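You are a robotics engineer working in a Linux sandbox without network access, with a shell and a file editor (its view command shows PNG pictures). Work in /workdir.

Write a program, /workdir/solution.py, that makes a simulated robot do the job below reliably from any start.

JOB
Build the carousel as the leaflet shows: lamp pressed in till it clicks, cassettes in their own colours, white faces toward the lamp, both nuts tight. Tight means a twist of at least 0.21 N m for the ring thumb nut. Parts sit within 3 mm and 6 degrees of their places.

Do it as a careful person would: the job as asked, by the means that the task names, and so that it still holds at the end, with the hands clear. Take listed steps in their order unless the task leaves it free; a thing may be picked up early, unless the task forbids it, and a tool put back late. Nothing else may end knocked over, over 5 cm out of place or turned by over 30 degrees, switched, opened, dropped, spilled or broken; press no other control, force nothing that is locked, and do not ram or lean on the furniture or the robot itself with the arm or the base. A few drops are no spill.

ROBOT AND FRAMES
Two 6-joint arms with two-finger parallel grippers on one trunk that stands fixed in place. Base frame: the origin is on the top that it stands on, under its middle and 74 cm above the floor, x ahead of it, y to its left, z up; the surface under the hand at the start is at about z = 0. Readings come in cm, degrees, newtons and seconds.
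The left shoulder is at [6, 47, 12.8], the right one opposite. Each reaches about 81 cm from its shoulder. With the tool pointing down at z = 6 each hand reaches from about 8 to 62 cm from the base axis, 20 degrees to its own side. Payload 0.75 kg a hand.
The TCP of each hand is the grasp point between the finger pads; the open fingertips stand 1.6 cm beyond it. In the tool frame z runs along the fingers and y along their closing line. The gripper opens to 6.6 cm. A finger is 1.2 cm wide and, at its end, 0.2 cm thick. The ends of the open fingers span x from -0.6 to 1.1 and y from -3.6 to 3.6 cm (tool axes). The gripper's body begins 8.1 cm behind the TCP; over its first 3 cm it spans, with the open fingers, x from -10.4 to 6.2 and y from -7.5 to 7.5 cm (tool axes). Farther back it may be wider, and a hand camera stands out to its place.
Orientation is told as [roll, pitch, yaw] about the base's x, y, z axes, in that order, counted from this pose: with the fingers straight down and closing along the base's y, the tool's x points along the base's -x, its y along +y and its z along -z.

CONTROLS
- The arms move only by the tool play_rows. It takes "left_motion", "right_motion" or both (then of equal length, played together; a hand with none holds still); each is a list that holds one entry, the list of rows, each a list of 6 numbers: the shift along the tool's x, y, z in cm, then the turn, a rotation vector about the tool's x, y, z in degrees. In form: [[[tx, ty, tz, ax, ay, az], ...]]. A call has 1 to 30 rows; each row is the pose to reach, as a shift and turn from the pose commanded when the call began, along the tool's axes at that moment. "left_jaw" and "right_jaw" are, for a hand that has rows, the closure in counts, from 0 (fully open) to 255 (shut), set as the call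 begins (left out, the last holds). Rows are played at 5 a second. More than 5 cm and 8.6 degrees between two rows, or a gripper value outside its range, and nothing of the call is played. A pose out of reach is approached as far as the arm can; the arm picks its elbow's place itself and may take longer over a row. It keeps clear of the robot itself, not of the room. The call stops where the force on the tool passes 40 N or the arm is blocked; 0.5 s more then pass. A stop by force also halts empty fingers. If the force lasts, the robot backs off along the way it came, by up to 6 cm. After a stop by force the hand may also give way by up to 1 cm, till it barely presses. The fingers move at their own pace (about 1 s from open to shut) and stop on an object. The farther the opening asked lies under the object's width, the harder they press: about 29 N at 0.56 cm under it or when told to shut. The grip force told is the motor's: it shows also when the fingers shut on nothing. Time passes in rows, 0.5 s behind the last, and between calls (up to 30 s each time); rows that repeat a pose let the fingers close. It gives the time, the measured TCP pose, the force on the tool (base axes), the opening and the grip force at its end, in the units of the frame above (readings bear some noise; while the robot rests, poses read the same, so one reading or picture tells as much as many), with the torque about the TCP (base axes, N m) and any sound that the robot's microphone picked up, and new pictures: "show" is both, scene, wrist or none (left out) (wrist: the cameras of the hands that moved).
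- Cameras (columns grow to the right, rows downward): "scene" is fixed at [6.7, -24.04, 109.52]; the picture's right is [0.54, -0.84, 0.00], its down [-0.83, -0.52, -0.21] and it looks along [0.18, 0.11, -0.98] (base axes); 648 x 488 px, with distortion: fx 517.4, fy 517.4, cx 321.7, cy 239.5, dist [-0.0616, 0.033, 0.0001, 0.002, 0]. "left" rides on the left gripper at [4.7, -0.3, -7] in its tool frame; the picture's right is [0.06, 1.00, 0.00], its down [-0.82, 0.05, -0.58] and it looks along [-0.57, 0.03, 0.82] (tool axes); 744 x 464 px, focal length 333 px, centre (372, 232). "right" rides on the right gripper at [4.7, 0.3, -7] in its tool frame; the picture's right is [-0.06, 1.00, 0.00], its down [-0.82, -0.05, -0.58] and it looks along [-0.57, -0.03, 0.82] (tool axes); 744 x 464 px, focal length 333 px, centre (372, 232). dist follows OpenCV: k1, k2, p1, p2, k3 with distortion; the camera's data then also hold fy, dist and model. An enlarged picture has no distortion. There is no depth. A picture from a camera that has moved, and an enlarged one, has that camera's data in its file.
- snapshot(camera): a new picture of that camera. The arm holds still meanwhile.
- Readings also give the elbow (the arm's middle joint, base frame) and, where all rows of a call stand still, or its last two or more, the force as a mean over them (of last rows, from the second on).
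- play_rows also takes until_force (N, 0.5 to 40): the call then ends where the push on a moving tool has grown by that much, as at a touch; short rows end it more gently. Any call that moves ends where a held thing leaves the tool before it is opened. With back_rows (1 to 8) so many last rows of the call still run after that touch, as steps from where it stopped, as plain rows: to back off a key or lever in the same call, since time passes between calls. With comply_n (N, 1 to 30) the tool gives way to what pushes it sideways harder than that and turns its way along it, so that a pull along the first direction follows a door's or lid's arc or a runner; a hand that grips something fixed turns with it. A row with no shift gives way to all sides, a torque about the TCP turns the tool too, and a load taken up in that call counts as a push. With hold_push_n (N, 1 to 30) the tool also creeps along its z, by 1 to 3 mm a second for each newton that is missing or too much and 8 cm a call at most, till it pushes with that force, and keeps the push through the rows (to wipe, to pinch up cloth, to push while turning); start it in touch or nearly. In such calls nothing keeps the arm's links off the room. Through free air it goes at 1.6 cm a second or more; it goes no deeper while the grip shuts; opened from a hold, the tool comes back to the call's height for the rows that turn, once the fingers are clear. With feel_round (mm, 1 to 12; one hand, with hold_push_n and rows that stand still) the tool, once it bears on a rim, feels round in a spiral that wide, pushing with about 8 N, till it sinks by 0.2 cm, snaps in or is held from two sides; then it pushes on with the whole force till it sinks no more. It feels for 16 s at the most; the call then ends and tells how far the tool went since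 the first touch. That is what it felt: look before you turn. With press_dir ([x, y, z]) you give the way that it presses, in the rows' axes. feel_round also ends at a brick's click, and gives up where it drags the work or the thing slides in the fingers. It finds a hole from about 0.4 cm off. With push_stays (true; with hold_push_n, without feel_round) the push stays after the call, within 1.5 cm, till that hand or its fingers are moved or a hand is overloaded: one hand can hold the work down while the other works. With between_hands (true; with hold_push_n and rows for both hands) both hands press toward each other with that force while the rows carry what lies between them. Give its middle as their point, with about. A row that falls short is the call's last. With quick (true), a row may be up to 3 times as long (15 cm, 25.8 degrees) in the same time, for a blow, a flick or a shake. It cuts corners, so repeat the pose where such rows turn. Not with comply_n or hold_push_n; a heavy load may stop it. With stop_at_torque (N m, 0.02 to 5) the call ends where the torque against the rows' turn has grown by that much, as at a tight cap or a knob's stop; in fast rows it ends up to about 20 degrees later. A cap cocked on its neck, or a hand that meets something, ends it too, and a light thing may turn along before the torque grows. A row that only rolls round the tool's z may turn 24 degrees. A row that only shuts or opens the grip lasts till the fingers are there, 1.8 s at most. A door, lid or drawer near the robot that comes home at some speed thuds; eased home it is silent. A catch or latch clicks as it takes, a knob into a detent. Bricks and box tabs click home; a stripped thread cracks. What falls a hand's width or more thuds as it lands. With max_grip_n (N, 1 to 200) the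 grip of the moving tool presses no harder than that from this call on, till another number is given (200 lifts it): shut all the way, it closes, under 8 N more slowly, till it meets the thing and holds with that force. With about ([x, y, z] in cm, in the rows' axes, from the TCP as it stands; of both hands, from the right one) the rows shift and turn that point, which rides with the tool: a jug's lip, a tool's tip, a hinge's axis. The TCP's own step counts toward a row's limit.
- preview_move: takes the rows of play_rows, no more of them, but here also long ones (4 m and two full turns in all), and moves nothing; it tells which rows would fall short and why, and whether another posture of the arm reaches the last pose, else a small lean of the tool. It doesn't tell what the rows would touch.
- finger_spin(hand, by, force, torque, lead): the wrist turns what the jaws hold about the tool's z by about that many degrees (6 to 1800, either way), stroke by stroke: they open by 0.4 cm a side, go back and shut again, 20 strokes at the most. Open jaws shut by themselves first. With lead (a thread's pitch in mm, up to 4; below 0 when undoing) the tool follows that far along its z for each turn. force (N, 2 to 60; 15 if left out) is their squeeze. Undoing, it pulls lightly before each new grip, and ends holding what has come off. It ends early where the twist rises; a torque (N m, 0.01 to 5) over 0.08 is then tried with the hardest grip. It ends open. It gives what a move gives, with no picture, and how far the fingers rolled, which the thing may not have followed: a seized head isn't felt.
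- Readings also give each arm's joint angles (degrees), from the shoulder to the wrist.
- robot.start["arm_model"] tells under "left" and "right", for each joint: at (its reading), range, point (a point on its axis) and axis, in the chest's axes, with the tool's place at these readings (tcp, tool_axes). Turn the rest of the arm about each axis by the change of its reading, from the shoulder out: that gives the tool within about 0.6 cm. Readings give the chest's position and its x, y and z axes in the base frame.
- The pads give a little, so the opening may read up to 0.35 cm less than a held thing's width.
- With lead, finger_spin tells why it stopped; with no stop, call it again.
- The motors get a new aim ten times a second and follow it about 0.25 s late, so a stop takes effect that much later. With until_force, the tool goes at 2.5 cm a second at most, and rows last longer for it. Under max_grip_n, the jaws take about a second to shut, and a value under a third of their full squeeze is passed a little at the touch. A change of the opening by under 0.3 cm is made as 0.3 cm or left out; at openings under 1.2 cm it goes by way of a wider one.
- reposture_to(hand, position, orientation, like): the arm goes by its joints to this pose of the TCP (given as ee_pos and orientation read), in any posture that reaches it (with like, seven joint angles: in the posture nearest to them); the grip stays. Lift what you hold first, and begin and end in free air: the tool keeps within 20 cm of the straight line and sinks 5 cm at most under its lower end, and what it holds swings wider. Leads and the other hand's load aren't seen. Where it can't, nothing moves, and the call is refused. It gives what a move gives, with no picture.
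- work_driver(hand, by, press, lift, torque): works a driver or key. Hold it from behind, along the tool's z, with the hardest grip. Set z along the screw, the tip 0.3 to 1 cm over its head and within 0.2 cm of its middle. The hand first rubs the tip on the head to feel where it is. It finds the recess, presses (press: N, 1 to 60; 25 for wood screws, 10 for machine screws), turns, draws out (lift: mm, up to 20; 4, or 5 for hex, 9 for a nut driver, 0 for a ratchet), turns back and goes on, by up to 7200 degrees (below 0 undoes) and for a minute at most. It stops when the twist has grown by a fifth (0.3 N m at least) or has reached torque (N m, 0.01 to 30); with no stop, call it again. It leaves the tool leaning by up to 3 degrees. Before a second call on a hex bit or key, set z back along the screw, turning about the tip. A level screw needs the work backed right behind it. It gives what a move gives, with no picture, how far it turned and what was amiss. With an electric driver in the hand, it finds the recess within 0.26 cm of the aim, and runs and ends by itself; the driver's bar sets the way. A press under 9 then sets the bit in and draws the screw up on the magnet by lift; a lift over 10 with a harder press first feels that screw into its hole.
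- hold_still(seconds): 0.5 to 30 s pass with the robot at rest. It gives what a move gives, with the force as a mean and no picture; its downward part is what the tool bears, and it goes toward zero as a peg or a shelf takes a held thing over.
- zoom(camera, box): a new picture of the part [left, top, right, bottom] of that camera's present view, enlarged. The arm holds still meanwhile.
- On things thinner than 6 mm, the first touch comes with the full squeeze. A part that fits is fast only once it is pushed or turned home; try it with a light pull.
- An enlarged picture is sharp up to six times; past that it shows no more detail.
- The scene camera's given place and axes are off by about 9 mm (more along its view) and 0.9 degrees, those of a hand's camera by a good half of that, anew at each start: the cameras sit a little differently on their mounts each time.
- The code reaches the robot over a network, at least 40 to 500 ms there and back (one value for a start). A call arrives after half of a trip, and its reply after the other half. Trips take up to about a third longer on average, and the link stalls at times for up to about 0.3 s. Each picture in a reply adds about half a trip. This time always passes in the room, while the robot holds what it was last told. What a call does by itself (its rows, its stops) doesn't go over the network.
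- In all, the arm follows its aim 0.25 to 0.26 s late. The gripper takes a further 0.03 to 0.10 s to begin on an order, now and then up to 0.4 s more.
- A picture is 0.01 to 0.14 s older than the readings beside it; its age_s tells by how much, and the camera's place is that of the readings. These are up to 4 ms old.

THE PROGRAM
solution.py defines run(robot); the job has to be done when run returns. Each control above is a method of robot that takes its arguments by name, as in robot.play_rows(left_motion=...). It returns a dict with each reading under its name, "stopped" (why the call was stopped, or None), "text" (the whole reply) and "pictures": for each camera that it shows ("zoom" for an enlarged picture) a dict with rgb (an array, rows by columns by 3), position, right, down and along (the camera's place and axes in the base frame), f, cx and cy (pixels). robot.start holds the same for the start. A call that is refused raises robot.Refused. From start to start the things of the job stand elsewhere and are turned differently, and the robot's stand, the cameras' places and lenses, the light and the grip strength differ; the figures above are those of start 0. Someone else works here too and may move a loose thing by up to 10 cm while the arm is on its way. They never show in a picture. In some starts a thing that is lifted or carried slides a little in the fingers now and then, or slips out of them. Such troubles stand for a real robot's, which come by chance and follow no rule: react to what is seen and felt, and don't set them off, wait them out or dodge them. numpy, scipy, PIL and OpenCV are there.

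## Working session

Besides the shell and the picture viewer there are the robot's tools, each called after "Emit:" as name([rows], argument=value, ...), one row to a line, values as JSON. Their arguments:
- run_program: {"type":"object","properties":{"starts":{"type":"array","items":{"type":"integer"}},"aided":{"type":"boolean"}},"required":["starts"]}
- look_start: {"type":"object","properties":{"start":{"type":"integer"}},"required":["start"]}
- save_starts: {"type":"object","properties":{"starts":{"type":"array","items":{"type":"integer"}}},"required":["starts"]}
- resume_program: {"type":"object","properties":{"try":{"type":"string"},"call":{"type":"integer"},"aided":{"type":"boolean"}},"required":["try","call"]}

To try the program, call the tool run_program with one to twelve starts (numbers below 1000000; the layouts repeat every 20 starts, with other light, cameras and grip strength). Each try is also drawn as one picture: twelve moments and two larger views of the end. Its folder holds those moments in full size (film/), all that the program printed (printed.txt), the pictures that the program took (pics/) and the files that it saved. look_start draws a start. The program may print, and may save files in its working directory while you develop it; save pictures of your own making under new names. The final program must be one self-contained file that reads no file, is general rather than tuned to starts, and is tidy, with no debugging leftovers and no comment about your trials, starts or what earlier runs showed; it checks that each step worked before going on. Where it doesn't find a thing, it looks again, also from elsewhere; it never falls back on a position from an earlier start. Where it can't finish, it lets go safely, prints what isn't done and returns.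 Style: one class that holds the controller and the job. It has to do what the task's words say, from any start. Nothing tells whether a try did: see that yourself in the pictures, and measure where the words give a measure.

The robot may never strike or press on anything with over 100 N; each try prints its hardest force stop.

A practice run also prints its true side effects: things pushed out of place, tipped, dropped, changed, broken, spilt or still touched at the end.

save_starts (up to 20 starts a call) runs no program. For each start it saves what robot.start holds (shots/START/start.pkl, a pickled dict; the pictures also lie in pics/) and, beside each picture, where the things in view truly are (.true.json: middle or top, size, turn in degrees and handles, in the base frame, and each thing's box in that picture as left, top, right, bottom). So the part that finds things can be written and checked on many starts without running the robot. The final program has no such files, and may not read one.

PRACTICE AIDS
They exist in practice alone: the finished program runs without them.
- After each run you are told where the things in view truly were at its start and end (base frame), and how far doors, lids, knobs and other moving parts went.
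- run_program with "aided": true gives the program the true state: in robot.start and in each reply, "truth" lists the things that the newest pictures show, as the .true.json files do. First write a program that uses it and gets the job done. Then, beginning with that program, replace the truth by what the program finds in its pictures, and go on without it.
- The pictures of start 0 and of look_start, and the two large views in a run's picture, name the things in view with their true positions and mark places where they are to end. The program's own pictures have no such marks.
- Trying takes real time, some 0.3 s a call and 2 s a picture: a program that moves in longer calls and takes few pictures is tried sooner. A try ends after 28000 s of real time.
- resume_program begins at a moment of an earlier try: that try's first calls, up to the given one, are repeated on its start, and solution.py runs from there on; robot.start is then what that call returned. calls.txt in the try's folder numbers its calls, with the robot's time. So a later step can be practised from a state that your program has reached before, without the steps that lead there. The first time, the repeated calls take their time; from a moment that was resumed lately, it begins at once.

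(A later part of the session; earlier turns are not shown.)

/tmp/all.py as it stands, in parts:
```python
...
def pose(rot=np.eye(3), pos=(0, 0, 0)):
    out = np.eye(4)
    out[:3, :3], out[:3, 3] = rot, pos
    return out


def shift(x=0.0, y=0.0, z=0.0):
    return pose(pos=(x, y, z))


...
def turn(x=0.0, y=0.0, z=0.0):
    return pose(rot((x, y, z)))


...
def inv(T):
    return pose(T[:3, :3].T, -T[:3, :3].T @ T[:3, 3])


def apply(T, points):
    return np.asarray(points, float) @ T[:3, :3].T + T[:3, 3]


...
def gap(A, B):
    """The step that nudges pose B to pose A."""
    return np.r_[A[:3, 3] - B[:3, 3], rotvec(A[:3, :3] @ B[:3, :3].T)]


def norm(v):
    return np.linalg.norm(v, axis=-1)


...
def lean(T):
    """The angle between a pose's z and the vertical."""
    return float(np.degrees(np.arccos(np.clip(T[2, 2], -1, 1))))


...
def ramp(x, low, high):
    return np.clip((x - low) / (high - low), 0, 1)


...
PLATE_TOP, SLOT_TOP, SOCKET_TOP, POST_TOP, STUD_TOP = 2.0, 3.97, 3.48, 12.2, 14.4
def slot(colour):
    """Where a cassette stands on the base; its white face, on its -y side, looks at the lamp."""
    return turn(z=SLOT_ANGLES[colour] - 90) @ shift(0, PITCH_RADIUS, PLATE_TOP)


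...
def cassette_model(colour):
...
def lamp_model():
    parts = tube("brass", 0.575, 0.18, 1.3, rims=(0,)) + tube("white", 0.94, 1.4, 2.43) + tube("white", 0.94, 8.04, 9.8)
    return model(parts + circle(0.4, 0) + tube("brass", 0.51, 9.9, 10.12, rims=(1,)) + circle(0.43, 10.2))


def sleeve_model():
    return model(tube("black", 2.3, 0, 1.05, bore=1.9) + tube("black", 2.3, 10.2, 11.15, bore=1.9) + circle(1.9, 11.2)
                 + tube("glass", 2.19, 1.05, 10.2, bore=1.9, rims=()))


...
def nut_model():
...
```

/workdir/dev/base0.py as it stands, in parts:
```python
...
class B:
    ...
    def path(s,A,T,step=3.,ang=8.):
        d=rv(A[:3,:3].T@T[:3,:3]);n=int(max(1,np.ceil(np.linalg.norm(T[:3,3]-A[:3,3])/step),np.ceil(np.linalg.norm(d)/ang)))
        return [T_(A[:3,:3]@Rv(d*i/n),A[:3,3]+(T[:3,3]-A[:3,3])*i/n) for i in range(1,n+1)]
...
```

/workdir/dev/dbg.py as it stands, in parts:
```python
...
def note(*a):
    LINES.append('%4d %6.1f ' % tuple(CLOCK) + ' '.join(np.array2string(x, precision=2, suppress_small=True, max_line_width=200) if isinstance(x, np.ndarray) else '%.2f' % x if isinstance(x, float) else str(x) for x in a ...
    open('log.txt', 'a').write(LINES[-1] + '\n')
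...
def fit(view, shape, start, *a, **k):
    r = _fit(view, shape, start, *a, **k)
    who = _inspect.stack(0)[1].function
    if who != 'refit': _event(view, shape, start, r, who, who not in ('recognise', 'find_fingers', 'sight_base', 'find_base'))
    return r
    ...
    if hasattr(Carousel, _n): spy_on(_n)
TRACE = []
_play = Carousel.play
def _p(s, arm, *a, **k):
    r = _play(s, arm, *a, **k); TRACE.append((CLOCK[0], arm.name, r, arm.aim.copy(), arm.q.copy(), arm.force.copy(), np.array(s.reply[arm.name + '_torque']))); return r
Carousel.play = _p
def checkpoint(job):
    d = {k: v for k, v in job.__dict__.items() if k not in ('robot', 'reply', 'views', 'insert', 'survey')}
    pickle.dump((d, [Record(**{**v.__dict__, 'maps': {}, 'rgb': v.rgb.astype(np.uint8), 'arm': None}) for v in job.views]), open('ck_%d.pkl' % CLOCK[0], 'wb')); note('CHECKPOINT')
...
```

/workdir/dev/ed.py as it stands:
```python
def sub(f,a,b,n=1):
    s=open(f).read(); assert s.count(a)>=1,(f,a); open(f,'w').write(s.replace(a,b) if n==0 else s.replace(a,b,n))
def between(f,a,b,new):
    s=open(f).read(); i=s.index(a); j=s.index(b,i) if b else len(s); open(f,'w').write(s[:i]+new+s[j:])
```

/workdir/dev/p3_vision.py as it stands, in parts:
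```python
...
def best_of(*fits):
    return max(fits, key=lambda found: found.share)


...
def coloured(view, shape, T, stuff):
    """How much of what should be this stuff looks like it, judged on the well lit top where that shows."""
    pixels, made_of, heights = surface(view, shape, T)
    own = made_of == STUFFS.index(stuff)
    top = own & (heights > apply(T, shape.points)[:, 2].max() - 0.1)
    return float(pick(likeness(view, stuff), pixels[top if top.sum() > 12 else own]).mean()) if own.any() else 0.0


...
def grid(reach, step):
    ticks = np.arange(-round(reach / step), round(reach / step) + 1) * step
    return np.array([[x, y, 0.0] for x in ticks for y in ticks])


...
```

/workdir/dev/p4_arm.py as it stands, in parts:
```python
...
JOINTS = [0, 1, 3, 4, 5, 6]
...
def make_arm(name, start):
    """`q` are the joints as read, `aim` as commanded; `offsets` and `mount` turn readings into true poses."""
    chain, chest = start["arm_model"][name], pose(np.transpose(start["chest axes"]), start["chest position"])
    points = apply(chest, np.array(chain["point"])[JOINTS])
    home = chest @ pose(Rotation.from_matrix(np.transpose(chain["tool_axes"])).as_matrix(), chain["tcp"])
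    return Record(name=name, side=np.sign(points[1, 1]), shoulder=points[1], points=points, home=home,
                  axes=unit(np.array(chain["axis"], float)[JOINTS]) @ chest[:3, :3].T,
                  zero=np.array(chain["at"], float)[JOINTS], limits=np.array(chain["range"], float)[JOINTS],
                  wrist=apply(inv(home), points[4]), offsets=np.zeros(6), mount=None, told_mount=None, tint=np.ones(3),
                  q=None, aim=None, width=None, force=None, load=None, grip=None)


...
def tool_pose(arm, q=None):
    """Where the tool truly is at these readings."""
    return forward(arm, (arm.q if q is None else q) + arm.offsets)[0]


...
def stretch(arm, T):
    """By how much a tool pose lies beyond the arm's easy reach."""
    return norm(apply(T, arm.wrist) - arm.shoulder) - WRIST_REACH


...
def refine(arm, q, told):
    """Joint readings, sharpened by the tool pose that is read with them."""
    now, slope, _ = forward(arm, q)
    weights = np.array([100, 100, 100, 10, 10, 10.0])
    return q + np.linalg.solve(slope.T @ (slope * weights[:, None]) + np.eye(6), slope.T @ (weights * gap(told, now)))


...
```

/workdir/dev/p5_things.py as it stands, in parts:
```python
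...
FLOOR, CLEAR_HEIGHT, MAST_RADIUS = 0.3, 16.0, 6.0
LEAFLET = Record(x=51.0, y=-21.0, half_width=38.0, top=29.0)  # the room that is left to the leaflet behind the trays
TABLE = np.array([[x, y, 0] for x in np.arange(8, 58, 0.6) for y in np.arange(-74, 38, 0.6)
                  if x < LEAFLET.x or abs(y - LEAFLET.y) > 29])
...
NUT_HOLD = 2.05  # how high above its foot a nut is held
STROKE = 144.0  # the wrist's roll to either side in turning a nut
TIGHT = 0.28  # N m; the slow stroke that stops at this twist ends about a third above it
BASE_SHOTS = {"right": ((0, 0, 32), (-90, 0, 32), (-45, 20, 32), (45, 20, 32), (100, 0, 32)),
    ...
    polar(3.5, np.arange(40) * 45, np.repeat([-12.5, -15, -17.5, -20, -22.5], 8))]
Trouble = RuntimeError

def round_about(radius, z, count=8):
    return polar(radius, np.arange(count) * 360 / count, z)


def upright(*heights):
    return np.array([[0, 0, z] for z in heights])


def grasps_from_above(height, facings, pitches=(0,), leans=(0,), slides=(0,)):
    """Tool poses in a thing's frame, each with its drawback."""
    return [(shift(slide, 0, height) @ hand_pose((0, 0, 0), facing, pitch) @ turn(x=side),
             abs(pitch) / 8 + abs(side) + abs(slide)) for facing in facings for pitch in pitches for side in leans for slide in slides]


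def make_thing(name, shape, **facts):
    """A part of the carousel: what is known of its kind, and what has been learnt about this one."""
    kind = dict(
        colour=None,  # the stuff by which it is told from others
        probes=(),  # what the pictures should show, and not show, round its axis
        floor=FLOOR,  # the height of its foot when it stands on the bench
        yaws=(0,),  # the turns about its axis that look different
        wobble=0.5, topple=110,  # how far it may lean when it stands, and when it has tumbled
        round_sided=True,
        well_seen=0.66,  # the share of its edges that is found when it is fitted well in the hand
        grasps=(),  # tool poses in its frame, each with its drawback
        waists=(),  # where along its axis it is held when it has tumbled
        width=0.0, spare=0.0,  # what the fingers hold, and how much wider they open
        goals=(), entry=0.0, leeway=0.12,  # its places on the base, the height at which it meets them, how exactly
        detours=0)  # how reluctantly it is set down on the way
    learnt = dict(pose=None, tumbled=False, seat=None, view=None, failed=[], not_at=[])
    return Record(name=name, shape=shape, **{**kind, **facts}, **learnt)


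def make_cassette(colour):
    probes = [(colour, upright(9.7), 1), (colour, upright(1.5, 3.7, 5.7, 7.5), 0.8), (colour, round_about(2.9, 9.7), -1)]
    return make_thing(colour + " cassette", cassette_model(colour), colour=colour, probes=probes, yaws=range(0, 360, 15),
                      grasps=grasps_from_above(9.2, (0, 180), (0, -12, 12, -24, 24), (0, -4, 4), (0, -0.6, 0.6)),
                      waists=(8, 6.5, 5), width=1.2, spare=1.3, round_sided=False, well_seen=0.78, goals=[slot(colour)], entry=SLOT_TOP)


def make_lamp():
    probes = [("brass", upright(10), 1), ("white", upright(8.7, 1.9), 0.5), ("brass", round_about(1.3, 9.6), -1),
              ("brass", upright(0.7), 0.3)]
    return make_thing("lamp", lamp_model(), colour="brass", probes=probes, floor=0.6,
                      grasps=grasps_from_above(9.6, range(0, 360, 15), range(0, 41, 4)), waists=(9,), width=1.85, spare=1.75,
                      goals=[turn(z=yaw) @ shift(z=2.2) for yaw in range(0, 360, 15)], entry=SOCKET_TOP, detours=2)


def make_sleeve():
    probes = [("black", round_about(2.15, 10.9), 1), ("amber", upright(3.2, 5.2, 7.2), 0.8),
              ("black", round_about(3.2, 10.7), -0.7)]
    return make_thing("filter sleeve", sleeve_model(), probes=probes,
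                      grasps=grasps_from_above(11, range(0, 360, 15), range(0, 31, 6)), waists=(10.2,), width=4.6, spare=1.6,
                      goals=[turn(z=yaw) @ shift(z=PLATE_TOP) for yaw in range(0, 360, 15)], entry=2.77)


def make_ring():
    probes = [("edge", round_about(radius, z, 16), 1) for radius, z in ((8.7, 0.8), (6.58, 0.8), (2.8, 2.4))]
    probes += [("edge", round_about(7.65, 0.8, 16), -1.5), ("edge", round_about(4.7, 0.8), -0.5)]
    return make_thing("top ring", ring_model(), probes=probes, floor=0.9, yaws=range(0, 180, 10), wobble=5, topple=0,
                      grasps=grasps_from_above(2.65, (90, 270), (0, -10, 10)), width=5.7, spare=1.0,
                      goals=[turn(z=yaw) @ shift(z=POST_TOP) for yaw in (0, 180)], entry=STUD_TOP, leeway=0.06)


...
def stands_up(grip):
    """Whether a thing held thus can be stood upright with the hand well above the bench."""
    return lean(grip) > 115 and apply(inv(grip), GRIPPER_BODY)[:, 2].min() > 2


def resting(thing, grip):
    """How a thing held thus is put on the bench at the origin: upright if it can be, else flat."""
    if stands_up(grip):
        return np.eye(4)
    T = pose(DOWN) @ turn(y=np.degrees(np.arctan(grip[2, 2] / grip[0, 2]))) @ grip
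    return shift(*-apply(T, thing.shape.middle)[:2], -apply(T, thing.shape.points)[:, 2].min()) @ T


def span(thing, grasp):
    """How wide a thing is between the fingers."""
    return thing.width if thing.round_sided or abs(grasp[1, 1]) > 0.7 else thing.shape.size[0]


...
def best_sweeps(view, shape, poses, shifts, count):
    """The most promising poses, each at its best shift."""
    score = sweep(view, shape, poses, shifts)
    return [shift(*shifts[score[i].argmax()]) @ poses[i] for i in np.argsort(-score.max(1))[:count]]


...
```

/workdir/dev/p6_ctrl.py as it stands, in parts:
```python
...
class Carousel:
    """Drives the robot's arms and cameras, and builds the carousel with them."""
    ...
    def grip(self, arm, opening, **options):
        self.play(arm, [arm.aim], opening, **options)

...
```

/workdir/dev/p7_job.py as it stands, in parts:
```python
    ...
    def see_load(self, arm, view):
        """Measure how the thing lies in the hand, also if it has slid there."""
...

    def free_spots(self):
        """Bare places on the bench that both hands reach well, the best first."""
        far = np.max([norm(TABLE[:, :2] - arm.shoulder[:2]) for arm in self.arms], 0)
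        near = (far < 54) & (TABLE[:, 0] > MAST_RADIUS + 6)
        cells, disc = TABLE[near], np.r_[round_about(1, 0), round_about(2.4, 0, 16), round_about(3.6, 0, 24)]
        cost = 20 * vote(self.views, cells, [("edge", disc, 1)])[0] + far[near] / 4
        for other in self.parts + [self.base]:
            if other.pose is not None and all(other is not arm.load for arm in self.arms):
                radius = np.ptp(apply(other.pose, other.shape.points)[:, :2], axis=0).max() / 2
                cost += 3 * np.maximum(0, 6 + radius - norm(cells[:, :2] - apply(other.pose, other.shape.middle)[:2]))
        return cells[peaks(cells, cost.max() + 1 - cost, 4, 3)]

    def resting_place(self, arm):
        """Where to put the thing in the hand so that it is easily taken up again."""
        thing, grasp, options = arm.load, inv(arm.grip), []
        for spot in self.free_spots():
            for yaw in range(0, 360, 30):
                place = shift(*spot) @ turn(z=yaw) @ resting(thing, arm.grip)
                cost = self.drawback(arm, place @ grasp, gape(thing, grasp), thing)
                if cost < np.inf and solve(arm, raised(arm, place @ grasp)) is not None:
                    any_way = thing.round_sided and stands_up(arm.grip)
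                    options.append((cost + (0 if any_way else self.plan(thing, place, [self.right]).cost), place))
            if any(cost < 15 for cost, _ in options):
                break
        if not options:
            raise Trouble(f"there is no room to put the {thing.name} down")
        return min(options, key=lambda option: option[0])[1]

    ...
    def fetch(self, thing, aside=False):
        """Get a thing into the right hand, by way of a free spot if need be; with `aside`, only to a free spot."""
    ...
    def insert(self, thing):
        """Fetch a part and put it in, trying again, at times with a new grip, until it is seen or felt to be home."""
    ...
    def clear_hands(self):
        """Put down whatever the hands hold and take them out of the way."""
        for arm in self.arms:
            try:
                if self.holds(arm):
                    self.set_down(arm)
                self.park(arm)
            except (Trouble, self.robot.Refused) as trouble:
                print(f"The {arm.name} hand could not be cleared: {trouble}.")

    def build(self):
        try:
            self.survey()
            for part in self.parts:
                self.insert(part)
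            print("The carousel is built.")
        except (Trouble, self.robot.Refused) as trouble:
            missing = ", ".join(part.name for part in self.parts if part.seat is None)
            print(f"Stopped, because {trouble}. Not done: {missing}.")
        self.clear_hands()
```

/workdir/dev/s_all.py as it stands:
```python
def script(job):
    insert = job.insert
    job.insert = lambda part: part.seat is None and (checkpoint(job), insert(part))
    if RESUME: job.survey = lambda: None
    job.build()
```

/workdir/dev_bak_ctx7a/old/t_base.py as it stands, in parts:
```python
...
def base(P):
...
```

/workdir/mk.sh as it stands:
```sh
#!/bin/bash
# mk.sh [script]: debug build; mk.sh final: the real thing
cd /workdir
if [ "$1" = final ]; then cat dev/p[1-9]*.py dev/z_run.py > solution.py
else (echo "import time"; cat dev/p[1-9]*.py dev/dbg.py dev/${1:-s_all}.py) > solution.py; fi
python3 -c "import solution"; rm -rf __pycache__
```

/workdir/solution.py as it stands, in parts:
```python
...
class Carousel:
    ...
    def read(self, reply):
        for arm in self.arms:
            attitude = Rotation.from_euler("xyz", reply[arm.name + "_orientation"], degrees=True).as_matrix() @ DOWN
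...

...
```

View /workdir/runs/045_start42/film.png

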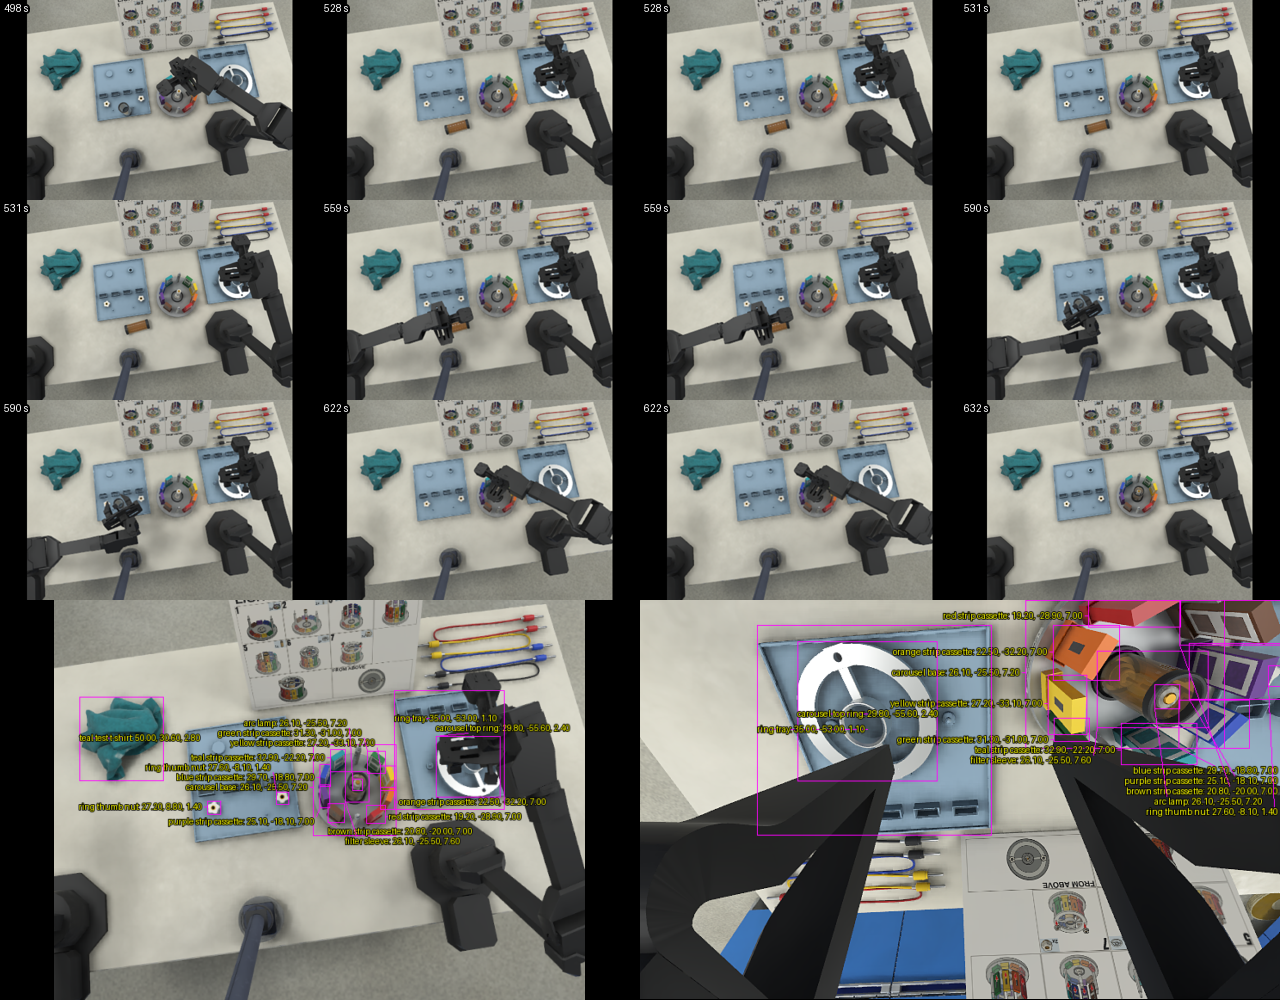

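```bash
cd /workdir; cat dev/p2_shape.py dev/z_run.py; ./mk.sh final; awk 'length>125{print FILENAME": "FNR": "length}' dev/p*.py; python3 - <<'E'
import ast,re
s=open('/workdir/solution.py').read();t=ast.parse(s)
names=[]
for n in ast.walk(t):
    if isinstance(n,ast.FunctionDef): names.append(n.name)
for n in t.body:
    if isinstance(n,ast.Assign):
        names+=[x.id for tg in n.targets for x in ast.walk(tg) if isinstance(x,ast.Name)]
print('unused',[n for n in names if len(re.findall(r'\b'+n+r'\b',s))<2])
for f in ast.walk(t):
    if isinstance(f,ast.FunctionDef):
        st={x.id for x in ast.walk(f) if isinstance(x,ast.Name) and isinstance(x.ctx,ast.Store)}|{a.arg for a in f.args.args}
        ld={x.id for x in ast.walk(f) if isinstance(x,ast.Name) and isinstance(x.ctx,ast.Load)}
        u=st-ld-{'_','self'}
        if u: print(f.name,u)
attrs={k.arg for c in ast.walk(t) if isinstance(c,ast.Call) and getattr(c.func,'id','') in('Record','dict') for k in c.keywords if k.arg}|{x.attr for x in ast.walk(t) if isinstance(x,ast.Attribute) and isinstance(x.ctx,ast.Store)}
ld={x.attr for x in ast.walk(t) if isinstance(x,ast.Attribute) and isinstance(x.ctx,ast.Load)}
print('attrs never read',attrs-ld)
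E
```

```text
# ---------------------------------------------------------------- models: solids, and edges to look for

SPACING = 0.1
TINGES = {  # hue, its tolerance, and the least saturation
    "brown": (18, 11, 0.15), "purple": (268, 18, 0.2), "blue": (230, 10, 0.34), "teal": (185, 12, 0.3),
    "green": (138, 22, 0.2), "yellow": (50, 9, 0.33), "orange": (22, 10, 0.35), "red": (355, 10, 0.3),
    "brass": (40, 14, 0.3), "amber": (32, 14, 0.13)}
PLAIN = ["unknown", "metal", "grey", "white", "glass"]
STUFFS = [*PLAIN, "black", *TINGES]


def line(a, b):
    a, b = np.asarray(a, float), np.asarray(b, float)
    n = max(2, int(norm(b - a) / SPACING))
    return [("edge", a + np.outer((np.arange(n) + 0.7) / (n + 0.4), b - a), np.tile(unit(b - a), (n, 1)))]


def lines(starts, ends):
    return [part for a, b in zip(starts, ends) for part in line(a, b)]


def loop(corners):
    return lines(corners, np.roll(corners, -1, 0))


def curve(points):
    return [("edge", points, unit(np.roll(points, -1, 0) - np.roll(points, 1, 0)))]


def circle(radius, z, x=0.0):
    angles = np.linspace(0, 360, max(20, int(2 * np.pi * radius / SPACING)), endpoint=False)
    return curve(polar(radius, angles, z) + [x, 0, 0])


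def rectangle(x, y, z, frame=np.eye(4)):
    return apply(frame, [[-x, -y, z], [x, -y, z], [x, y, z], [-x, y, z]])


def hull(stuff, *corners):
    return [("hull", np.unique(ConvexHull(np.concatenate(corners)).equations.round(6), axis=0), stuff)]


def block(stuff, x, y, z0, z1, frame=np.eye(4)):
    return hull(stuff, rectangle(x, y, z0, frame), rectangle(x, y, z1, frame))


def tube(stuff, radius, z0, z1, bore=0.0, x=0.0, rims=(0, 1), sides=True):
    parts = [("tube", np.array([x, 0]), radius, bore, z0, z1, stuff)]
    for k in rims:
        parts += circle(radius, (z0, z1)[k], x)
    return parts + [("wall", np.array([x, 0]), radius, z0, z1)] * sides


def model(parts):
    kinds = {kind: [part[1:] for part in parts if part[0] == kind] for kind in ("edge", "hull", "tube", "wall")}
    points, ways = (np.concatenate(a) for a in zip(*kinds["edge"]))
    return Record(points=points, ways=ways, hulls=kinds["hull"], tubes=kinds["tube"], walls=kinds["wall"],
                  middle=(points.min(0) + points.max(0)) / 2, size=np.ptp(points, axis=0))


def outline(shape, eye):
    """Points on the edges and their directions, with the round walls' sides as seen from the eye."""
    parts = [("edge", shape.points, shape.ways)]
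    for at, radius, z0, z1 in shape.walls:
        away = eye[:2] - at
        if norm(away) > 1.3 * radius:
            for side in (-1, 1):
                p = at + polar(radius, heading(away) + side * np.degrees(np.arccos(radius / norm(away))))[:2]
                parts += line([*p, z0], [*p, z1])
    return np.concatenate([part[1] for part in parts]), np.concatenate([part[2] for part in parts])


def cast(shape, T, eye, rays):
    """How far along each ray the shape's first solid lies, and what it is made of."""
    eye, rays = apply(inv(T), eye), rays @ T[:3, :3]
    depth, made_of = np.full(len(rays), np.inf), np.zeros(len(rays), int)

    def keep(enter, leave, stuff):
        hit = (enter < leave) & (enter > 0) & (enter < depth)
        depth[hit], made_of[hit] = enter[hit], STUFFS.index(stuff)

    with np.errstate(all="ignore"):
        for planes, stuff in shape.hulls:
            rate = planes[:, :3] @ rays.T
            t = -(planes[:, :3] @ eye + planes[:, 3])[:, None] / rate
            keep(np.where(rate < 0, t, -np.inf).max(0), np.where(rate >= 0, t, np.inf).min(0), stuff)
        flat = (rays[:, :2] ** 2).sum(1)
        for at, radius, bore, z0, z1, stuff in shape.tubes:
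            e = eye[:2] - at
            middle = -(rays[:, :2] @ e) / flat
            miss = e @ e / flat - middle ** 2
            half = np.sqrt(radius ** 2 / flat - miss)
            a, b = (z0 - eye[2]) / rays[:, 2], (z1 - eye[2]) / rays[:, 2]
            enter = np.maximum(np.minimum(a, b), middle - half)
            leave = np.minimum(np.maximum(a, b), middle + half)
            if bore:
                half = np.sqrt(bore ** 2 / flat - miss)
                enter = np.where(np.abs(enter - middle) < half, middle + half, enter)
            keep(enter, leave, stuff)
    return depth, made_of


# ---------------------------------------------------------------- the carousel's parts (origins under their middles)

SLOT_ANGLES = {"brown": 144, "purple": 108, "blue": 72, "teal": 36,
               "green": -36, "yellow": -72, "orange": -108, "red": -144}
PITCH_RADIUS = 7.6
PLATE_TOP, SLOT_TOP, SOCKET_TOP, POST_TOP, STUD_TOP = 2.0, 3.97, 3.48, 12.2, 14.4


def slot(colour):
    """Where a cassette stands on the base; its white face, on its -y side, looks at the lamp."""
    return turn(z=SLOT_ANGLES[colour] - 90) @ shift(0, PITCH_RADIUS, PLATE_TOP)


def base_model():
    parts = tube("grey", 10.09, 0.47, 1.76, sides=False) + circle(9.9, PLATE_TOP)
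    for colour in SLOT_ANGLES:
        F, top = slot(colour), SLOT_TOP - PLATE_TOP
        for side in (-1, 1):
            parts += block(colour, 1.945, 0.146, 0, top - 0.1, F @ shift(y=0.79 * side))
            parts += block(colour, 0.152, 0.937, 0, top - 0.1, F @ shift(x=1.793 * side))
        foot, rim = rectangle(1.945, 0.937, 0, F), rectangle(1.945, 0.937, top, F)
        parts += loop(foot) + loop(rim) + lines(foot, rim)
        parts += loop(rectangle(1.641, 0.644, 0, F)) + loop(rectangle(1.641, 0.644, 1.66, F))
    parts += tube("black", 2.873, PLATE_TOP, 2.77, bore=2.41, sides=False) + circle(2.41, PLATE_TOP)
    parts += tube("white", 1.335, PLATE_TOP, 3.34, bore=0.73, rims=(1,)) + circle(0.73, SOCKET_TOP)
    for x in (-PITCH_RADIUS, PITCH_RADIUS):
        foot, top = (polar(0.752, np.arange(6) * 60, z) + [x, 0, 0] for z in (PLATE_TOP, 12.05))
        parts += tube("metal", 0.64, PLATE_TOP, 12.05, x=x, rims=(), sides=False) + lines(foot, top) + loop(top)
        parts += tube("metal", 0.39, 12.05, 14.25, x=x, rims=()) + circle(0.3, 14.35, x)
    return model(parts)


def cassette_model(colour):
    foot, low, top = rectangle(1.48, 0.48, 0), rectangle(1.6, 0.6, 0.2), rectangle(1.6, 0.6, 10)
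    parts = hull(colour, foot, low, top) + loop(foot) + loop(top) + lines(low, top)
    for stuff, x, y, z0, z1 in (("white", 1.46, -0.61, 2.3, 9.61), (colour, 1.05, -0.62, 2.9, 5.2),
                                (colour, 1.05, -0.62, 6.7, 9.0), ("black", 0.4, 0.61, 4.5, 7.5)):
        parts += block(stuff, x, 0.05, z0, z1, shift(y=y - 0.05 * np.sign(y)))
        parts += loop(np.array([[-x, y, z0], [x, y, z0], [x, y, z1], [-x, y, z1]]))
    return model(parts)


def lamp_model():
    parts = tube("brass", 0.575, 0.18, 1.3, rims=(0,)) + tube("white", 0.94, 1.4, 2.43) + tube("white", 0.94, 8.04, 9.8)
    return model(parts + circle(0.4, 0) + tube("brass", 0.51, 9.9, 10.12, rims=(1,)) + circle(0.43, 10.2))


def sleeve_model():
    return model(tube("black", 2.3, 0, 1.05, bore=1.9) + tube("black", 2.3, 10.2, 11.15, bore=1.9) + circle(1.9, 11.2)
                 + tube("glass", 2.19, 1.05, 10.2, bore=1.9, rims=()))


def ring_model():
    parts = tube("metal", 8.7, 0, 0.8, bore=6.58, sides=False) + circle(6.58, 0) + circle(6.58, 0.8)
    parts += tube("metal", 2.857, 0, 2.4, bore=2.466) + circle(2.466, 0) + circle(2.466, 2.0) + circle(2.72, 2.4)
    for side in (-1, 1):
        F = shift(x=4.7 * side)
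        parts += block("metal", 1.9, 0.57, 0, 0.78, F) + circle(0.48, 0.8, PITCH_RADIUS * side)
        parts += line([8.79 * side, -1.1, 0.8], [8.79 * side, 1.1, 0.8])
        for y in (-0.57, 0.57):
            parts += lines(*(apply(F, [[x, y, 0], [x, y, 0.78]]) for x in (-1.8, 1.7)))
    return model(parts)


def nut_model():
    angles = np.arange(60) * 6.0 + 3
    radii = 1.42 + 0.16 * np.cos(np.radians(5 * angles))
    low, high = polar(radii, angles, 0.52), polar(radii, angles, 1.5)
    parts = curve(low) + curve(high) + curve(polar(radii - 0.16, angles, 1.64))
    for k in range(5):
        lobe = np.arange(-4, 4) + 12 * k
        parts += hull("white", low[lobe], high[lobe], [[0, 0, 0.52], [0, 0, 1.5]])
    parts += tube("white", 1.26, 0.52, 1.64, rims=(), sides=False) + tube("brass", 1.05, 0, 0.3, rims=(0,))
    return model(parts + tube("brass", 0.55, 1.5, 1.7, rims=(1,), sides=False) + circle(0.36, 1.68))


def finger_corners(width, side):
    """In the tool's frame: a fingertip's four corners, then the finger's far inner and near outer edges higher up."""
    corners = np.array([[0.797, 0.219, 1.615], [0.797, -0.01, 1.62], [-0.182, -0.01, 1.62], [-0.182, 0.219, 1.615],
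                        [-2.015, 0.514, -3.5], [1.464, 1.543, -1.5]])
    return (corners + [0, width / 2, 0]) * [1, side, 1]


def fingers_model(width):
    parts = []
    for side in (-1, 1):
        c = finger_corners(width, side)
        parts += hull("black", c) + lines(c[[1, 1, 2, 0]], c[[0, 2, 4, 5]])
    return model(parts)


def run(robot):
    Carousel(robot).build()
dev/p5_things.py: 40: 135
dev/p5_things.py: 66: 136
dev/p5_things.py: 113: 127
dev/p5_things.py: 323: 135
dev/p6_ctrl.py: 27: 129
dev/p6_ctrl.py: 197: 129
dev/p7_job.py: 169: 126
dev/p7_job.py: 174: 128
unused ['__init__']
attrs never read {'force'}
```

```bash
cd /workdir && awk 'length>120{print FILENAME":"FNR": "$0}' dev/p*.py | sed 's/dev.//'
```

```text
p3_vision.py:250:     """How well the views suit a thing at each cell, for each turn. A probe is a stuff, points round the cell, a weight."""
p4_arm.py:41:     """The joint readings that truly put the tool at T, with the elbow up and the wrist bent down; None if there are none."""
p5_things.py:40:              abs(pitch) / 8 + abs(side) + abs(slide)) for facing in facings for pitch in pitches for side in leans for slide in slides]
p5_things.py:63:     probes = [(colour, upright(9.7), 1), (colour, upright(1.5, 3.7, 5.7, 7.5), 0.8), (colour, round_about(2.9, 9.7), -1)]
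p5_things.py:64:     return make_thing(colour + " cassette", cassette_model(colour), colour=colour, probes=probes, yaws=range(0, 360, 15),
p5_things.py:66:                       waists=(8, 6.5, 5), width=1.2, spare=1.3, round_sided=False, well_seen=0.78, goals=[slot(colour)], entry=SLOT_TOP)
p5_things.py:73:                       grasps=grasps_from_above(9.6, range(0, 360, 15), range(0, 41, 4)), waists=(9,), width=1.85, spare=1.75,
p5_things.py:81:                       grasps=grasps_from_above(11, range(0, 360, 15), range(0, 31, 6)), waists=(10.2,), width=4.6, spare=1.6,
p5_things.py:96:     return make_thing(name, nut_model(), colour="brass", probes=probes, yaws=range(0, 72, 12), topple=40, well_seen=0.55,
p5_things.py:102:     """The grasps for a thing at a place. One that has tumbled is best taken at a slant that lets the hand stand it up."""
p5_things.py:113:                 effort = max(slant, lean(place) - slant) / 10 if stands_up(inv(T) @ place) else 14 + (lean(place) - slant) / 10
p5_things.py:163:     return float(ramp(coloured(view, thing.shape, T, thing.colour), *(0.15, 0.5) if thing.round_sided else (0.45, 0.75)))
p5_things.py:188:     """Fit a thing in the hand. Unless it fits well at once, it is also sought lower down and tilted between the fingers."""
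p5_things.py:272:         best = best_of(best, fit(view, shape, best_sweeps(view, shape, near, grid(1.5, 0.3), 1)[0], [2, 2, 2, 4, 4, 6], 14))
p5_things.py:291:     return np.maximum(LEAFLET.x - x + z / 2, 2 * beside).min(), (np.hypot(x, y) + np.minimum(z, 15) / 5).min() - MAST_RADIUS
p5_things.py:323:     points = np.stack(np.meshgrid(np.arange(-0.6, 1.2, 0.2), span(thing, grasp) / 2 + np.arange(0.15, 1.5, 0.15), (1.6, 0.9, 0.2)), -1)
p6_ctrl.py:27:             arm.q = refine(arm, np.array(reply[arm.name + "_joint angles"])[JOINTS], pose(attitude, reply[arm.name + "_ee_pos"]))
p6_ctrl.py:197:                     misses.append(gap(tool_pose(s.arm, s.q) @ s.arm.mount @ s.seen, self.base.pose) / np.repeat([0.06, 0.15], 3))
p7_job.py:102:         """Find a thing in these views, on the bench or on the carousel, but not where its twin is; False if in doubt."""
p7_job.py:161:         """The best arm and grasp for a thing at a place, and whether it can go straight into the carousel from there."""
p7_job.py:169:             options += [(cost + 2.5 * max(0, stretch(arm, T) + 1.2), cost, arm, grasp) for arm in arms if stretch(arm, T) < 1]
p7_job.py:174:             plain = arm is self.right and lean(place) < 12 and lean(grasp) > (139 if thing in (self.lamp, self.ring) else 177.5)
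p7_job.py:207:         """Look at a thing from above its grasp, a cassette also from the side; the arm that did, None if it isn't there."""
p7_job.py:382:         if not self.see_load(arm, view) or (thing in self.nuts and (lean(arm.grip) < 173 or norm(arm.grip[:2, 3]) > 0.35)):
```

```bash
cd /workdir && python3 - <<'E'
import sys;sys.path.insert(0,'dev')
from ed import *
P3,P4,P5,P6,P7=['dev/'+n for n in('p3_vision.py','p4_arm.py','p5_things.py','p6_ctrl.py','p7_job.py')]
sub(P3,'''    """How well the views suit a thing at each cell, for each turn. A probe is a stuff, points round the cell, a weight."""''',
'''    """How well the views suit a thing at each cell, for each turn.

    A probe is a stuff, the points round the cell at which it is looked for, and a weight.
    """''')
sub(P4,'''"""The joint readings that truly put the tool at T, with the elbow up and the wrist bent down; None if there are none."""''',
'''"""The joint readings that truly put the tool at T, elbow up and wrist bent down; None if there are none."""''')
sub(P4,'width=None, force=None, load=None','width=None, load=None')
sub(P5,'''             abs(pitch) / 8 + abs(side) + abs(slide)) for facing in facings for pitch in pitches for side in leans for slide in slides]''',
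'''             abs(pitch) / 8 + abs(side) + abs(slide))
            for facing in facings for pitch in pitches for side in leans for slide in slides]''')
between(P5,'def make_cassette(colour):','def make_ring():','''def make_cassette(colour):
    probes = [(colour, upright(9.7), 1), (colour, upright(1.5, 3.7, 5.7, 7.5), 0.8),
              (colour, round_about(2.9, 9.7), -1)]
    grasps = grasps_from_above(9.2, (0, 180), (0, -12, 12, -24, 24), (0, -4, 4), (0, -0.6, 0.6))
    return make_thing(colour + " cassette", cassette_model(colour), colour=colour, probes=probes,
                      yaws=range(0, 360, 15), round_sided=False, well_seen=0.78, grasps=grasps, waists=(8, 6.5, 5),
                      width=1.2, spare=1.3, goals=[slot(colour)], entry=SLOT_TOP)


def make_lamp():
    probes = [("brass", upright(10), 1), ("white", upright(8.7, 1.9), 0.5), ("brass", round_about(1.3, 9.6), -1),
              ("brass", upright(0.7), 0.3)]
    grasps = grasps_from_above(9.6, range(0, 360, 15), range(0, 41, 4))
    goals = [turn(z=yaw) @ shift(z=2.2) for yaw in range(0, 360, 15)]
    return make_thing("lamp", lamp_model(), colour="brass", probes=probes, floor=0.6, grasps=grasps, waists=(9,),
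                      width=1.85, spare=1.75, slant=41, goals=goals, entry=SOCKET_TOP, detours=2)


def make_sleeve():
    probes = [("black", round_about(2.15, 10.9), 1), ("amber", upright(3.2, 5.2, 7.2), 0.8),
              ("black", round_about(3.2, 10.7), -0.7)]
    grasps = grasps_from_above(11, range(0, 360, 15), range(0, 31, 6))
    goals = [turn(z=yaw) @ shift(z=PLATE_TOP) for yaw in range(0, 360, 15)]
    return make_thing("filter sleeve", sleeve_model(), probes=probes, grasps=grasps, waists=(10.2,),
                      width=4.6, spare=1.6, goals=goals, entry=2.77)


''')
sub(P5,'width=5.7, spare=1.0,','width=5.7, spare=1.0, slant=41,')
sub(P5,'''        goals=(), entry''','''        slant=2.5,  # how far the hand may lean from its axis in putting it in
        goals=(), entry''')
sub(P5,'''    return make_thing(name, nut_model(), colour="brass", probes=probes, yaws=range(0, 72, 12), topple=40, well_seen=0.55,
                      grasps=grasps_from_above(NUT_HOLD, range(0, 360, 18), (0, 10, 20, 30)), waists=(1.1,), width=2.95,
                      spare=1.3, goals=goals, entry=STUD_TOP, leeway=0.06)''','''    grasps = grasps_from_above(NUT_HOLD, range(0, 360, 18), (0, 10, 20, 30))
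    return make_thing(name, nut_model(), colour="brass", probes=probes, yaws=range(0, 72, 12), topple=40,
                      well_seen=0.55, grasps=grasps, waists=(1.1,), width=2.95, spare=1.3,
                      goals=goals, entry=STUD_TOP, leeway=0.06)''')
sub(P5,'''"""The grasps for a thing at a place. One that has tumbled is best taken at a slant that lets the hand stand it up."""''',
'''"""The grasps for a thing at a place; one that has tumbled is best taken at a slant, so that it can be stood up."""''')
sub(P5,'''                effort = max(slant, lean(place) - slant) / 10 if stands_up(inv(T) @ place) else 14 + (lean(place) - slant) / 10
''','''                rest = lean(place) - slant
                effort = max(slant, rest) / 10 if stands_up(inv(T) @ place) else 14 + rest / 10
''')
sub(P5,'''    return float(ramp(coloured(view, thing.shape, T, thing.colour), *(0.15, 0.5) if thing.round_sided else (0.45, 0.75)))''',
'''    least, enough = (0.15, 0.5) if thing.round_sided else (0.45, 0.75)
    return float(ramp(coloured(view, thing.shape, T, thing.colour), least, enough))''')
sub(P5,'''"""Fit a thing in the hand. Unless it fits well at once, it is also sought lower down and tilted between the fingers."""''',
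'''"""Fit a thing in the hand; unless it fits well at once, it is also sought slid and tilted between the fingers."""''')
sub(P5,'''        best = best_of(best, fit(view, shape, best_sweeps(view, shape, near, grid(1.5, 0.3), 1)[0], [2, 2, 2, 4, 4, 6], 14))''',
'''        start = best_sweeps(view, shape, near, grid(1.5, 0.3), 1)[0]
        best = best_of(best, fit(view, shape, start, [2, 2, 2, 4, 4, 6], 14))''')
sub(P5,'''    return np.maximum(LEAFLET.x - x + z / 2, 2 * beside).min(), (np.hypot(x, y) + np.minimum(z, 15) / 5).min() - MAST_RADIUS''',
'''    leaflet = np.maximum(LEAFLET.x - x + z / 2, 2 * beside)
    mast = np.hypot(x, y) + np.minimum(z, 15) / 5 - MAST_RADIUS
    return leaflet.min(), mast.min()''')
sub(P5,'''    points = np.stack(np.meshgrid(np.arange(-0.6, 1.2, 0.2), span(thing, grasp) / 2 + np.arange(0.15, 1.5, 0.15), (1.6, 0.9, 0.2)), -1)''',
'''    beside = span(thing, grasp) / 2 + np.arange(0.15, 1.5, 0.15)
    points = np.stack(np.meshgrid(np.arange(-0.6, 1.2, 0.2), beside, (1.6, 0.9, 0.2)), -1)''')
sub(P5,'TIGHT = 0.28  # N m; the slow stroke that stops at this twist ends about a third above it','TIGHT = 0.28  # N m: the 0.21 that is asked for, with a margin')
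sub(P5,'Trouble = RuntimeError','Trouble = RuntimeError  # raised where the job can\'t go on')
sub(P6,'''            arm.q = refine(arm, np.array(reply[arm.name + "_joint angles"])[JOINTS], pose(attitude, reply[arm.name + "_ee_pos"]))
            arm.width, arm.force = reply[arm.name + "_width"], np.array(reply[arm.name + "_ft_force"])''',
'''            joints = np.array(reply[arm.name + "_joint angles"])[JOINTS]
            arm.q = refine(arm, joints, pose(attitude, reply[arm.name + "_ee_pos"]))
            arm.width = reply[arm.name + "_width"]''')
sub(P6,'''                    misses.append(gap(tool_pose(s.arm, s.q) @ s.arm.mount @ s.seen, self.base.pose) / np.repeat([0.06, 0.15], 3))''',
'''                    seen = tool_pose(s.arm, s.q) @ s.arm.mount @ s.seen
                    misses.append(gap(seen, self.base.pose) / np.repeat([0.06, 0.15], 3))''')
sub(P7,'''"""Find a thing in these views, on the bench or on the carousel, but not where its twin is; False if in doubt."""''',
'''"""Find a thing in these views, on the bench or the carousel, but not where its twin is; False if in doubt."""''')
sub(P7,'''"""The best arm and grasp for a thing at a place, and whether it can go straight into the carousel from there."""''',
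'''"""The best arm and grasp for a thing at a place, and whether it can go straight into the carousel."""''')
sub(P7,'''            options += [(cost + 2.5 * max(0, stretch(arm, T) + 1.2), cost, arm, grasp) for arm in arms if stretch(arm, T) < 1]''',
'''            options += [(cost + 2.5 * max(0, stretch(arm, T) + 1.2), cost, arm, grasp)
                        for arm in arms if stretch(arm, T) < 1]''')
sub(P7,'lean(grasp) > (139 if thing in (self.lamp, self.ring) else 177.5)','lean(grasp) > 180 - thing.slant')
sub(P7,'''"""Look at a thing from above its grasp, a cassette also from the side; the arm that did, None if it isn't there."""''',
'''"""Look closely at a thing, at a cassette from the side; gives the arm that did, or None if it isn't there."""''')
sub(P7,'''        if not self.see_load(arm, view) or (thing in self.nuts and (lean(arm.grip) < 173 or norm(arm.grip[:2, 3]) > 0.35)):
''','''        seen = self.see_load(arm, view)
        askew = lean(arm.grip) < 173 or norm(arm.grip[:2, 3]) > 0.35
        if not seen or (askew and thing in self.nuts):
''')
sub(P7,'''    def free_spots(self):
        """Bare places on the bench that both hands reach well, the best first."""''','''    def free_spots(self, radius):
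        """Bare places of this radius on the bench that both hands reach well, the best first."""''')
sub(P7,'''        near = (far < 54) & (TABLE[:, 0] > MAST_RADIUS + 6)
        cells, disc = TABLE[near], np.r_[round_about(1, 0), round_about(2.4, 0, 16), round_about(3.6, 0, 24)]''',
'''        near = (far < 54) & (TABLE[:, 0] > MAST_RADIUS + radius + 2.4)
        cells, disc = TABLE[near], np.concatenate([round_about(radius * k / 3, 0, 8 * k) for k in (1, 2, 3)])''')
sub(P7,'''                radius = np.ptp(apply(other.pose, other.shape.points)[:, :2], axis=0).max() / 2
                cost += 3 * np.maximum(0, 6 + radius - norm(cells[:, :2] - apply(other.pose, other.shape.middle)[:2]))''',
'''                apart = radius + 2.4 + np.ptp(apply(other.pose, other.shape.points)[:, :2], axis=0).max() / 2
                cost += 3 * np.maximum(0, apart - norm(cells[:, :2] - apply(other.pose, other.shape.middle)[:2]))''')
sub(P7,'''        for spot in self.free_spots():
            for yaw in range(0, 360, 30):
                place = shift(*spot) @ turn(z=yaw) @ resting(thing, arm.grip)''','''        at_rest = resting(thing, arm.grip)
        for spot in self.free_spots(max(3.6, norm(apply(at_rest, thing.shape.points)[:, :2]).max())):
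            for yaw in range(0, 360, 30):
                place = shift(*spot) @ turn(z=yaw) @ at_rest''')
sub(P7,'''    def build(self):
        try:''','''    def build(self):
        """Put the parts in, in the leaflet's order; whatever goes wrong, the hands end empty and clear."""
        try:''')
sub(P7,'''        except (Trouble, self.robot.Refused) as trouble:
            missing''','''        except Exception as trouble:
            missing''')
sub('dev/dbg.py','TRACE = []\n','''TRACE = []
_read = Carousel.read
def _r(s, reply):
    _read(s, reply)
    for arm in s.arms: arm.force = np.array(reply[arm.name + '_ft_force'])
Carousel.read = _r
''')
sub('dev/s_all.py','''    job.insert = lambda part: part.seat is None and (checkpoint(job), insert(part))''','''    def guarded(part):
        try: return part.seat is None and (checkpoint(job), insert(part))
        except Exception: note('Error', traceback.format_exc()[-900:]); raise
    job.insert = guarded''')
E
awk 'length>120{print FILENAME":"FNR": "$0}' dev/p*.py
cat > dev/s_aside.py <<'E'
def script(job):
    job.fetch(job.sleeve, aside=True)
    job.insert(job.sleeve)
    job.fetch(job.ring, aside=True)
    job.insert(job.ring)
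    job.clear_hands()
E
./rs.sh 41_42 360 s_aside
```

```text
(no output)
```

Emit:
resume_program(try="runs/041_start42", call=360)

```text
start 42: the program ran to its end; ended at 628 s after 104 calls; force stops 0; side effects: none; picture: runs/046_start42/film.png
truly, at the start (base frame, cm): carousel base middle [26.1, -25.5, 7.2], turned -10.0 degrees; red strip cassette middle [22.3, 5.8, 5.5], turned 73.0 degrees; orange strip cassette middle [44.8, -56.0, 5.5], turned -90.0 degrees; yellow strip cassette middle [36.9, 7.2, 5.5], turned -165.0 degrees; green strip cassette middle [44.8, -44.0, 5.5], turned -90.0 degrees; teal strip cassette middle [44.8, -62.0, 5.5], turned -90.0 degrees; blue strip cassette middle [35.6, -7.6, 5.5], turned -105.0 degrees; purple strip cassette middle [47.3, -49.6, 5.5], turned -81.0 degrees; brown strip cassette middle [29.1, 3.1, 5.5], turned 42.0 degrees; filter sleeve middle [22.5, -0.6, 6.1], turned -8.0 degrees; carousel top ring middle [29.8, -55.6, 2.4], turned 12.0 degrees; arc lamp middle [42.8, -4.6, 5.7], turned -90.0 degrees; ring thumb nut middle [27.2, 8.8, 1.4], turned -15.0 degrees; ring thumb nut middle [27.6, -8.1, 1.4], turned 174.0 degrees; lamp tray middle [34.3, 1.3, 1.1], turned -90.0 degrees; teal test t-shirt middle [50.0, 30.6, 2.8], its own corners (two of the hem, then the upper outer ends) [[56.3, 28.8, 0.2], [53.4, 37.5, 0.2], [50.4, 40.2, 0.1], [54.4, 22.4, 0.1]], the middle of its top edge [40.0, 32.7, 0.2], 20% lying open
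truly, at the end (base frame, cm): carousel base middle [26.1, -25.5, 7.2], turned -10.0 degrees; red strip cassette middle [19.2, -28.9, 7.0], turned 116.0 degrees; orange strip cassette middle [22.5, -32.2, 7.0], turned 152.0 degrees; yellow strip cassette middle [27.2, -33.1, 7.0], turned -172.0 degrees; green strip cassette middle [31.3, -31.0, 7.0], turned -136.0 degrees; teal strip cassette middle [32.9, -22.2, 7.0], turned -64.0 degrees; blue strip cassette middle [29.7, -18.8, 7.0], turned -28.0 degrees; purple strip cassette middle [25.1, -18.1, 7.0], turned 8.0 degrees; brown strip cassette middle [20.8, -20.0, 7.0], turned 44.0 degrees; filter sleeve middle [26.1, -25.6, 7.6], turned -7.0 degrees; carousel top ring middle [26.1, -25.6, 13.4], turned 170.0 degrees; arc lamp middle [26.1, -25.5, 7.2], turned -84.0 degrees; ring thumb nut middle [27.2, 8.8, 1.4], turned -15.0 degrees; ring thumb nut middle [27.6, -8.1, 1.4], turned 174.0 degrees; ring tray middle [35.0, -53.0, 1.1], turned -90.0 degrees; teal test t-shirt middle [50.0, 30.6, 2.8], its own corners (two of the hem, then the upper outer ends) [[56.3, 28.8, 0.2], [53.4, 37.5, 0.2], [50.4, 40.2, 0.1], [54.4, 22.4, 0.1]], the middle of its top edge [40.0, 32.7, 0.2], 20% lying open
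```

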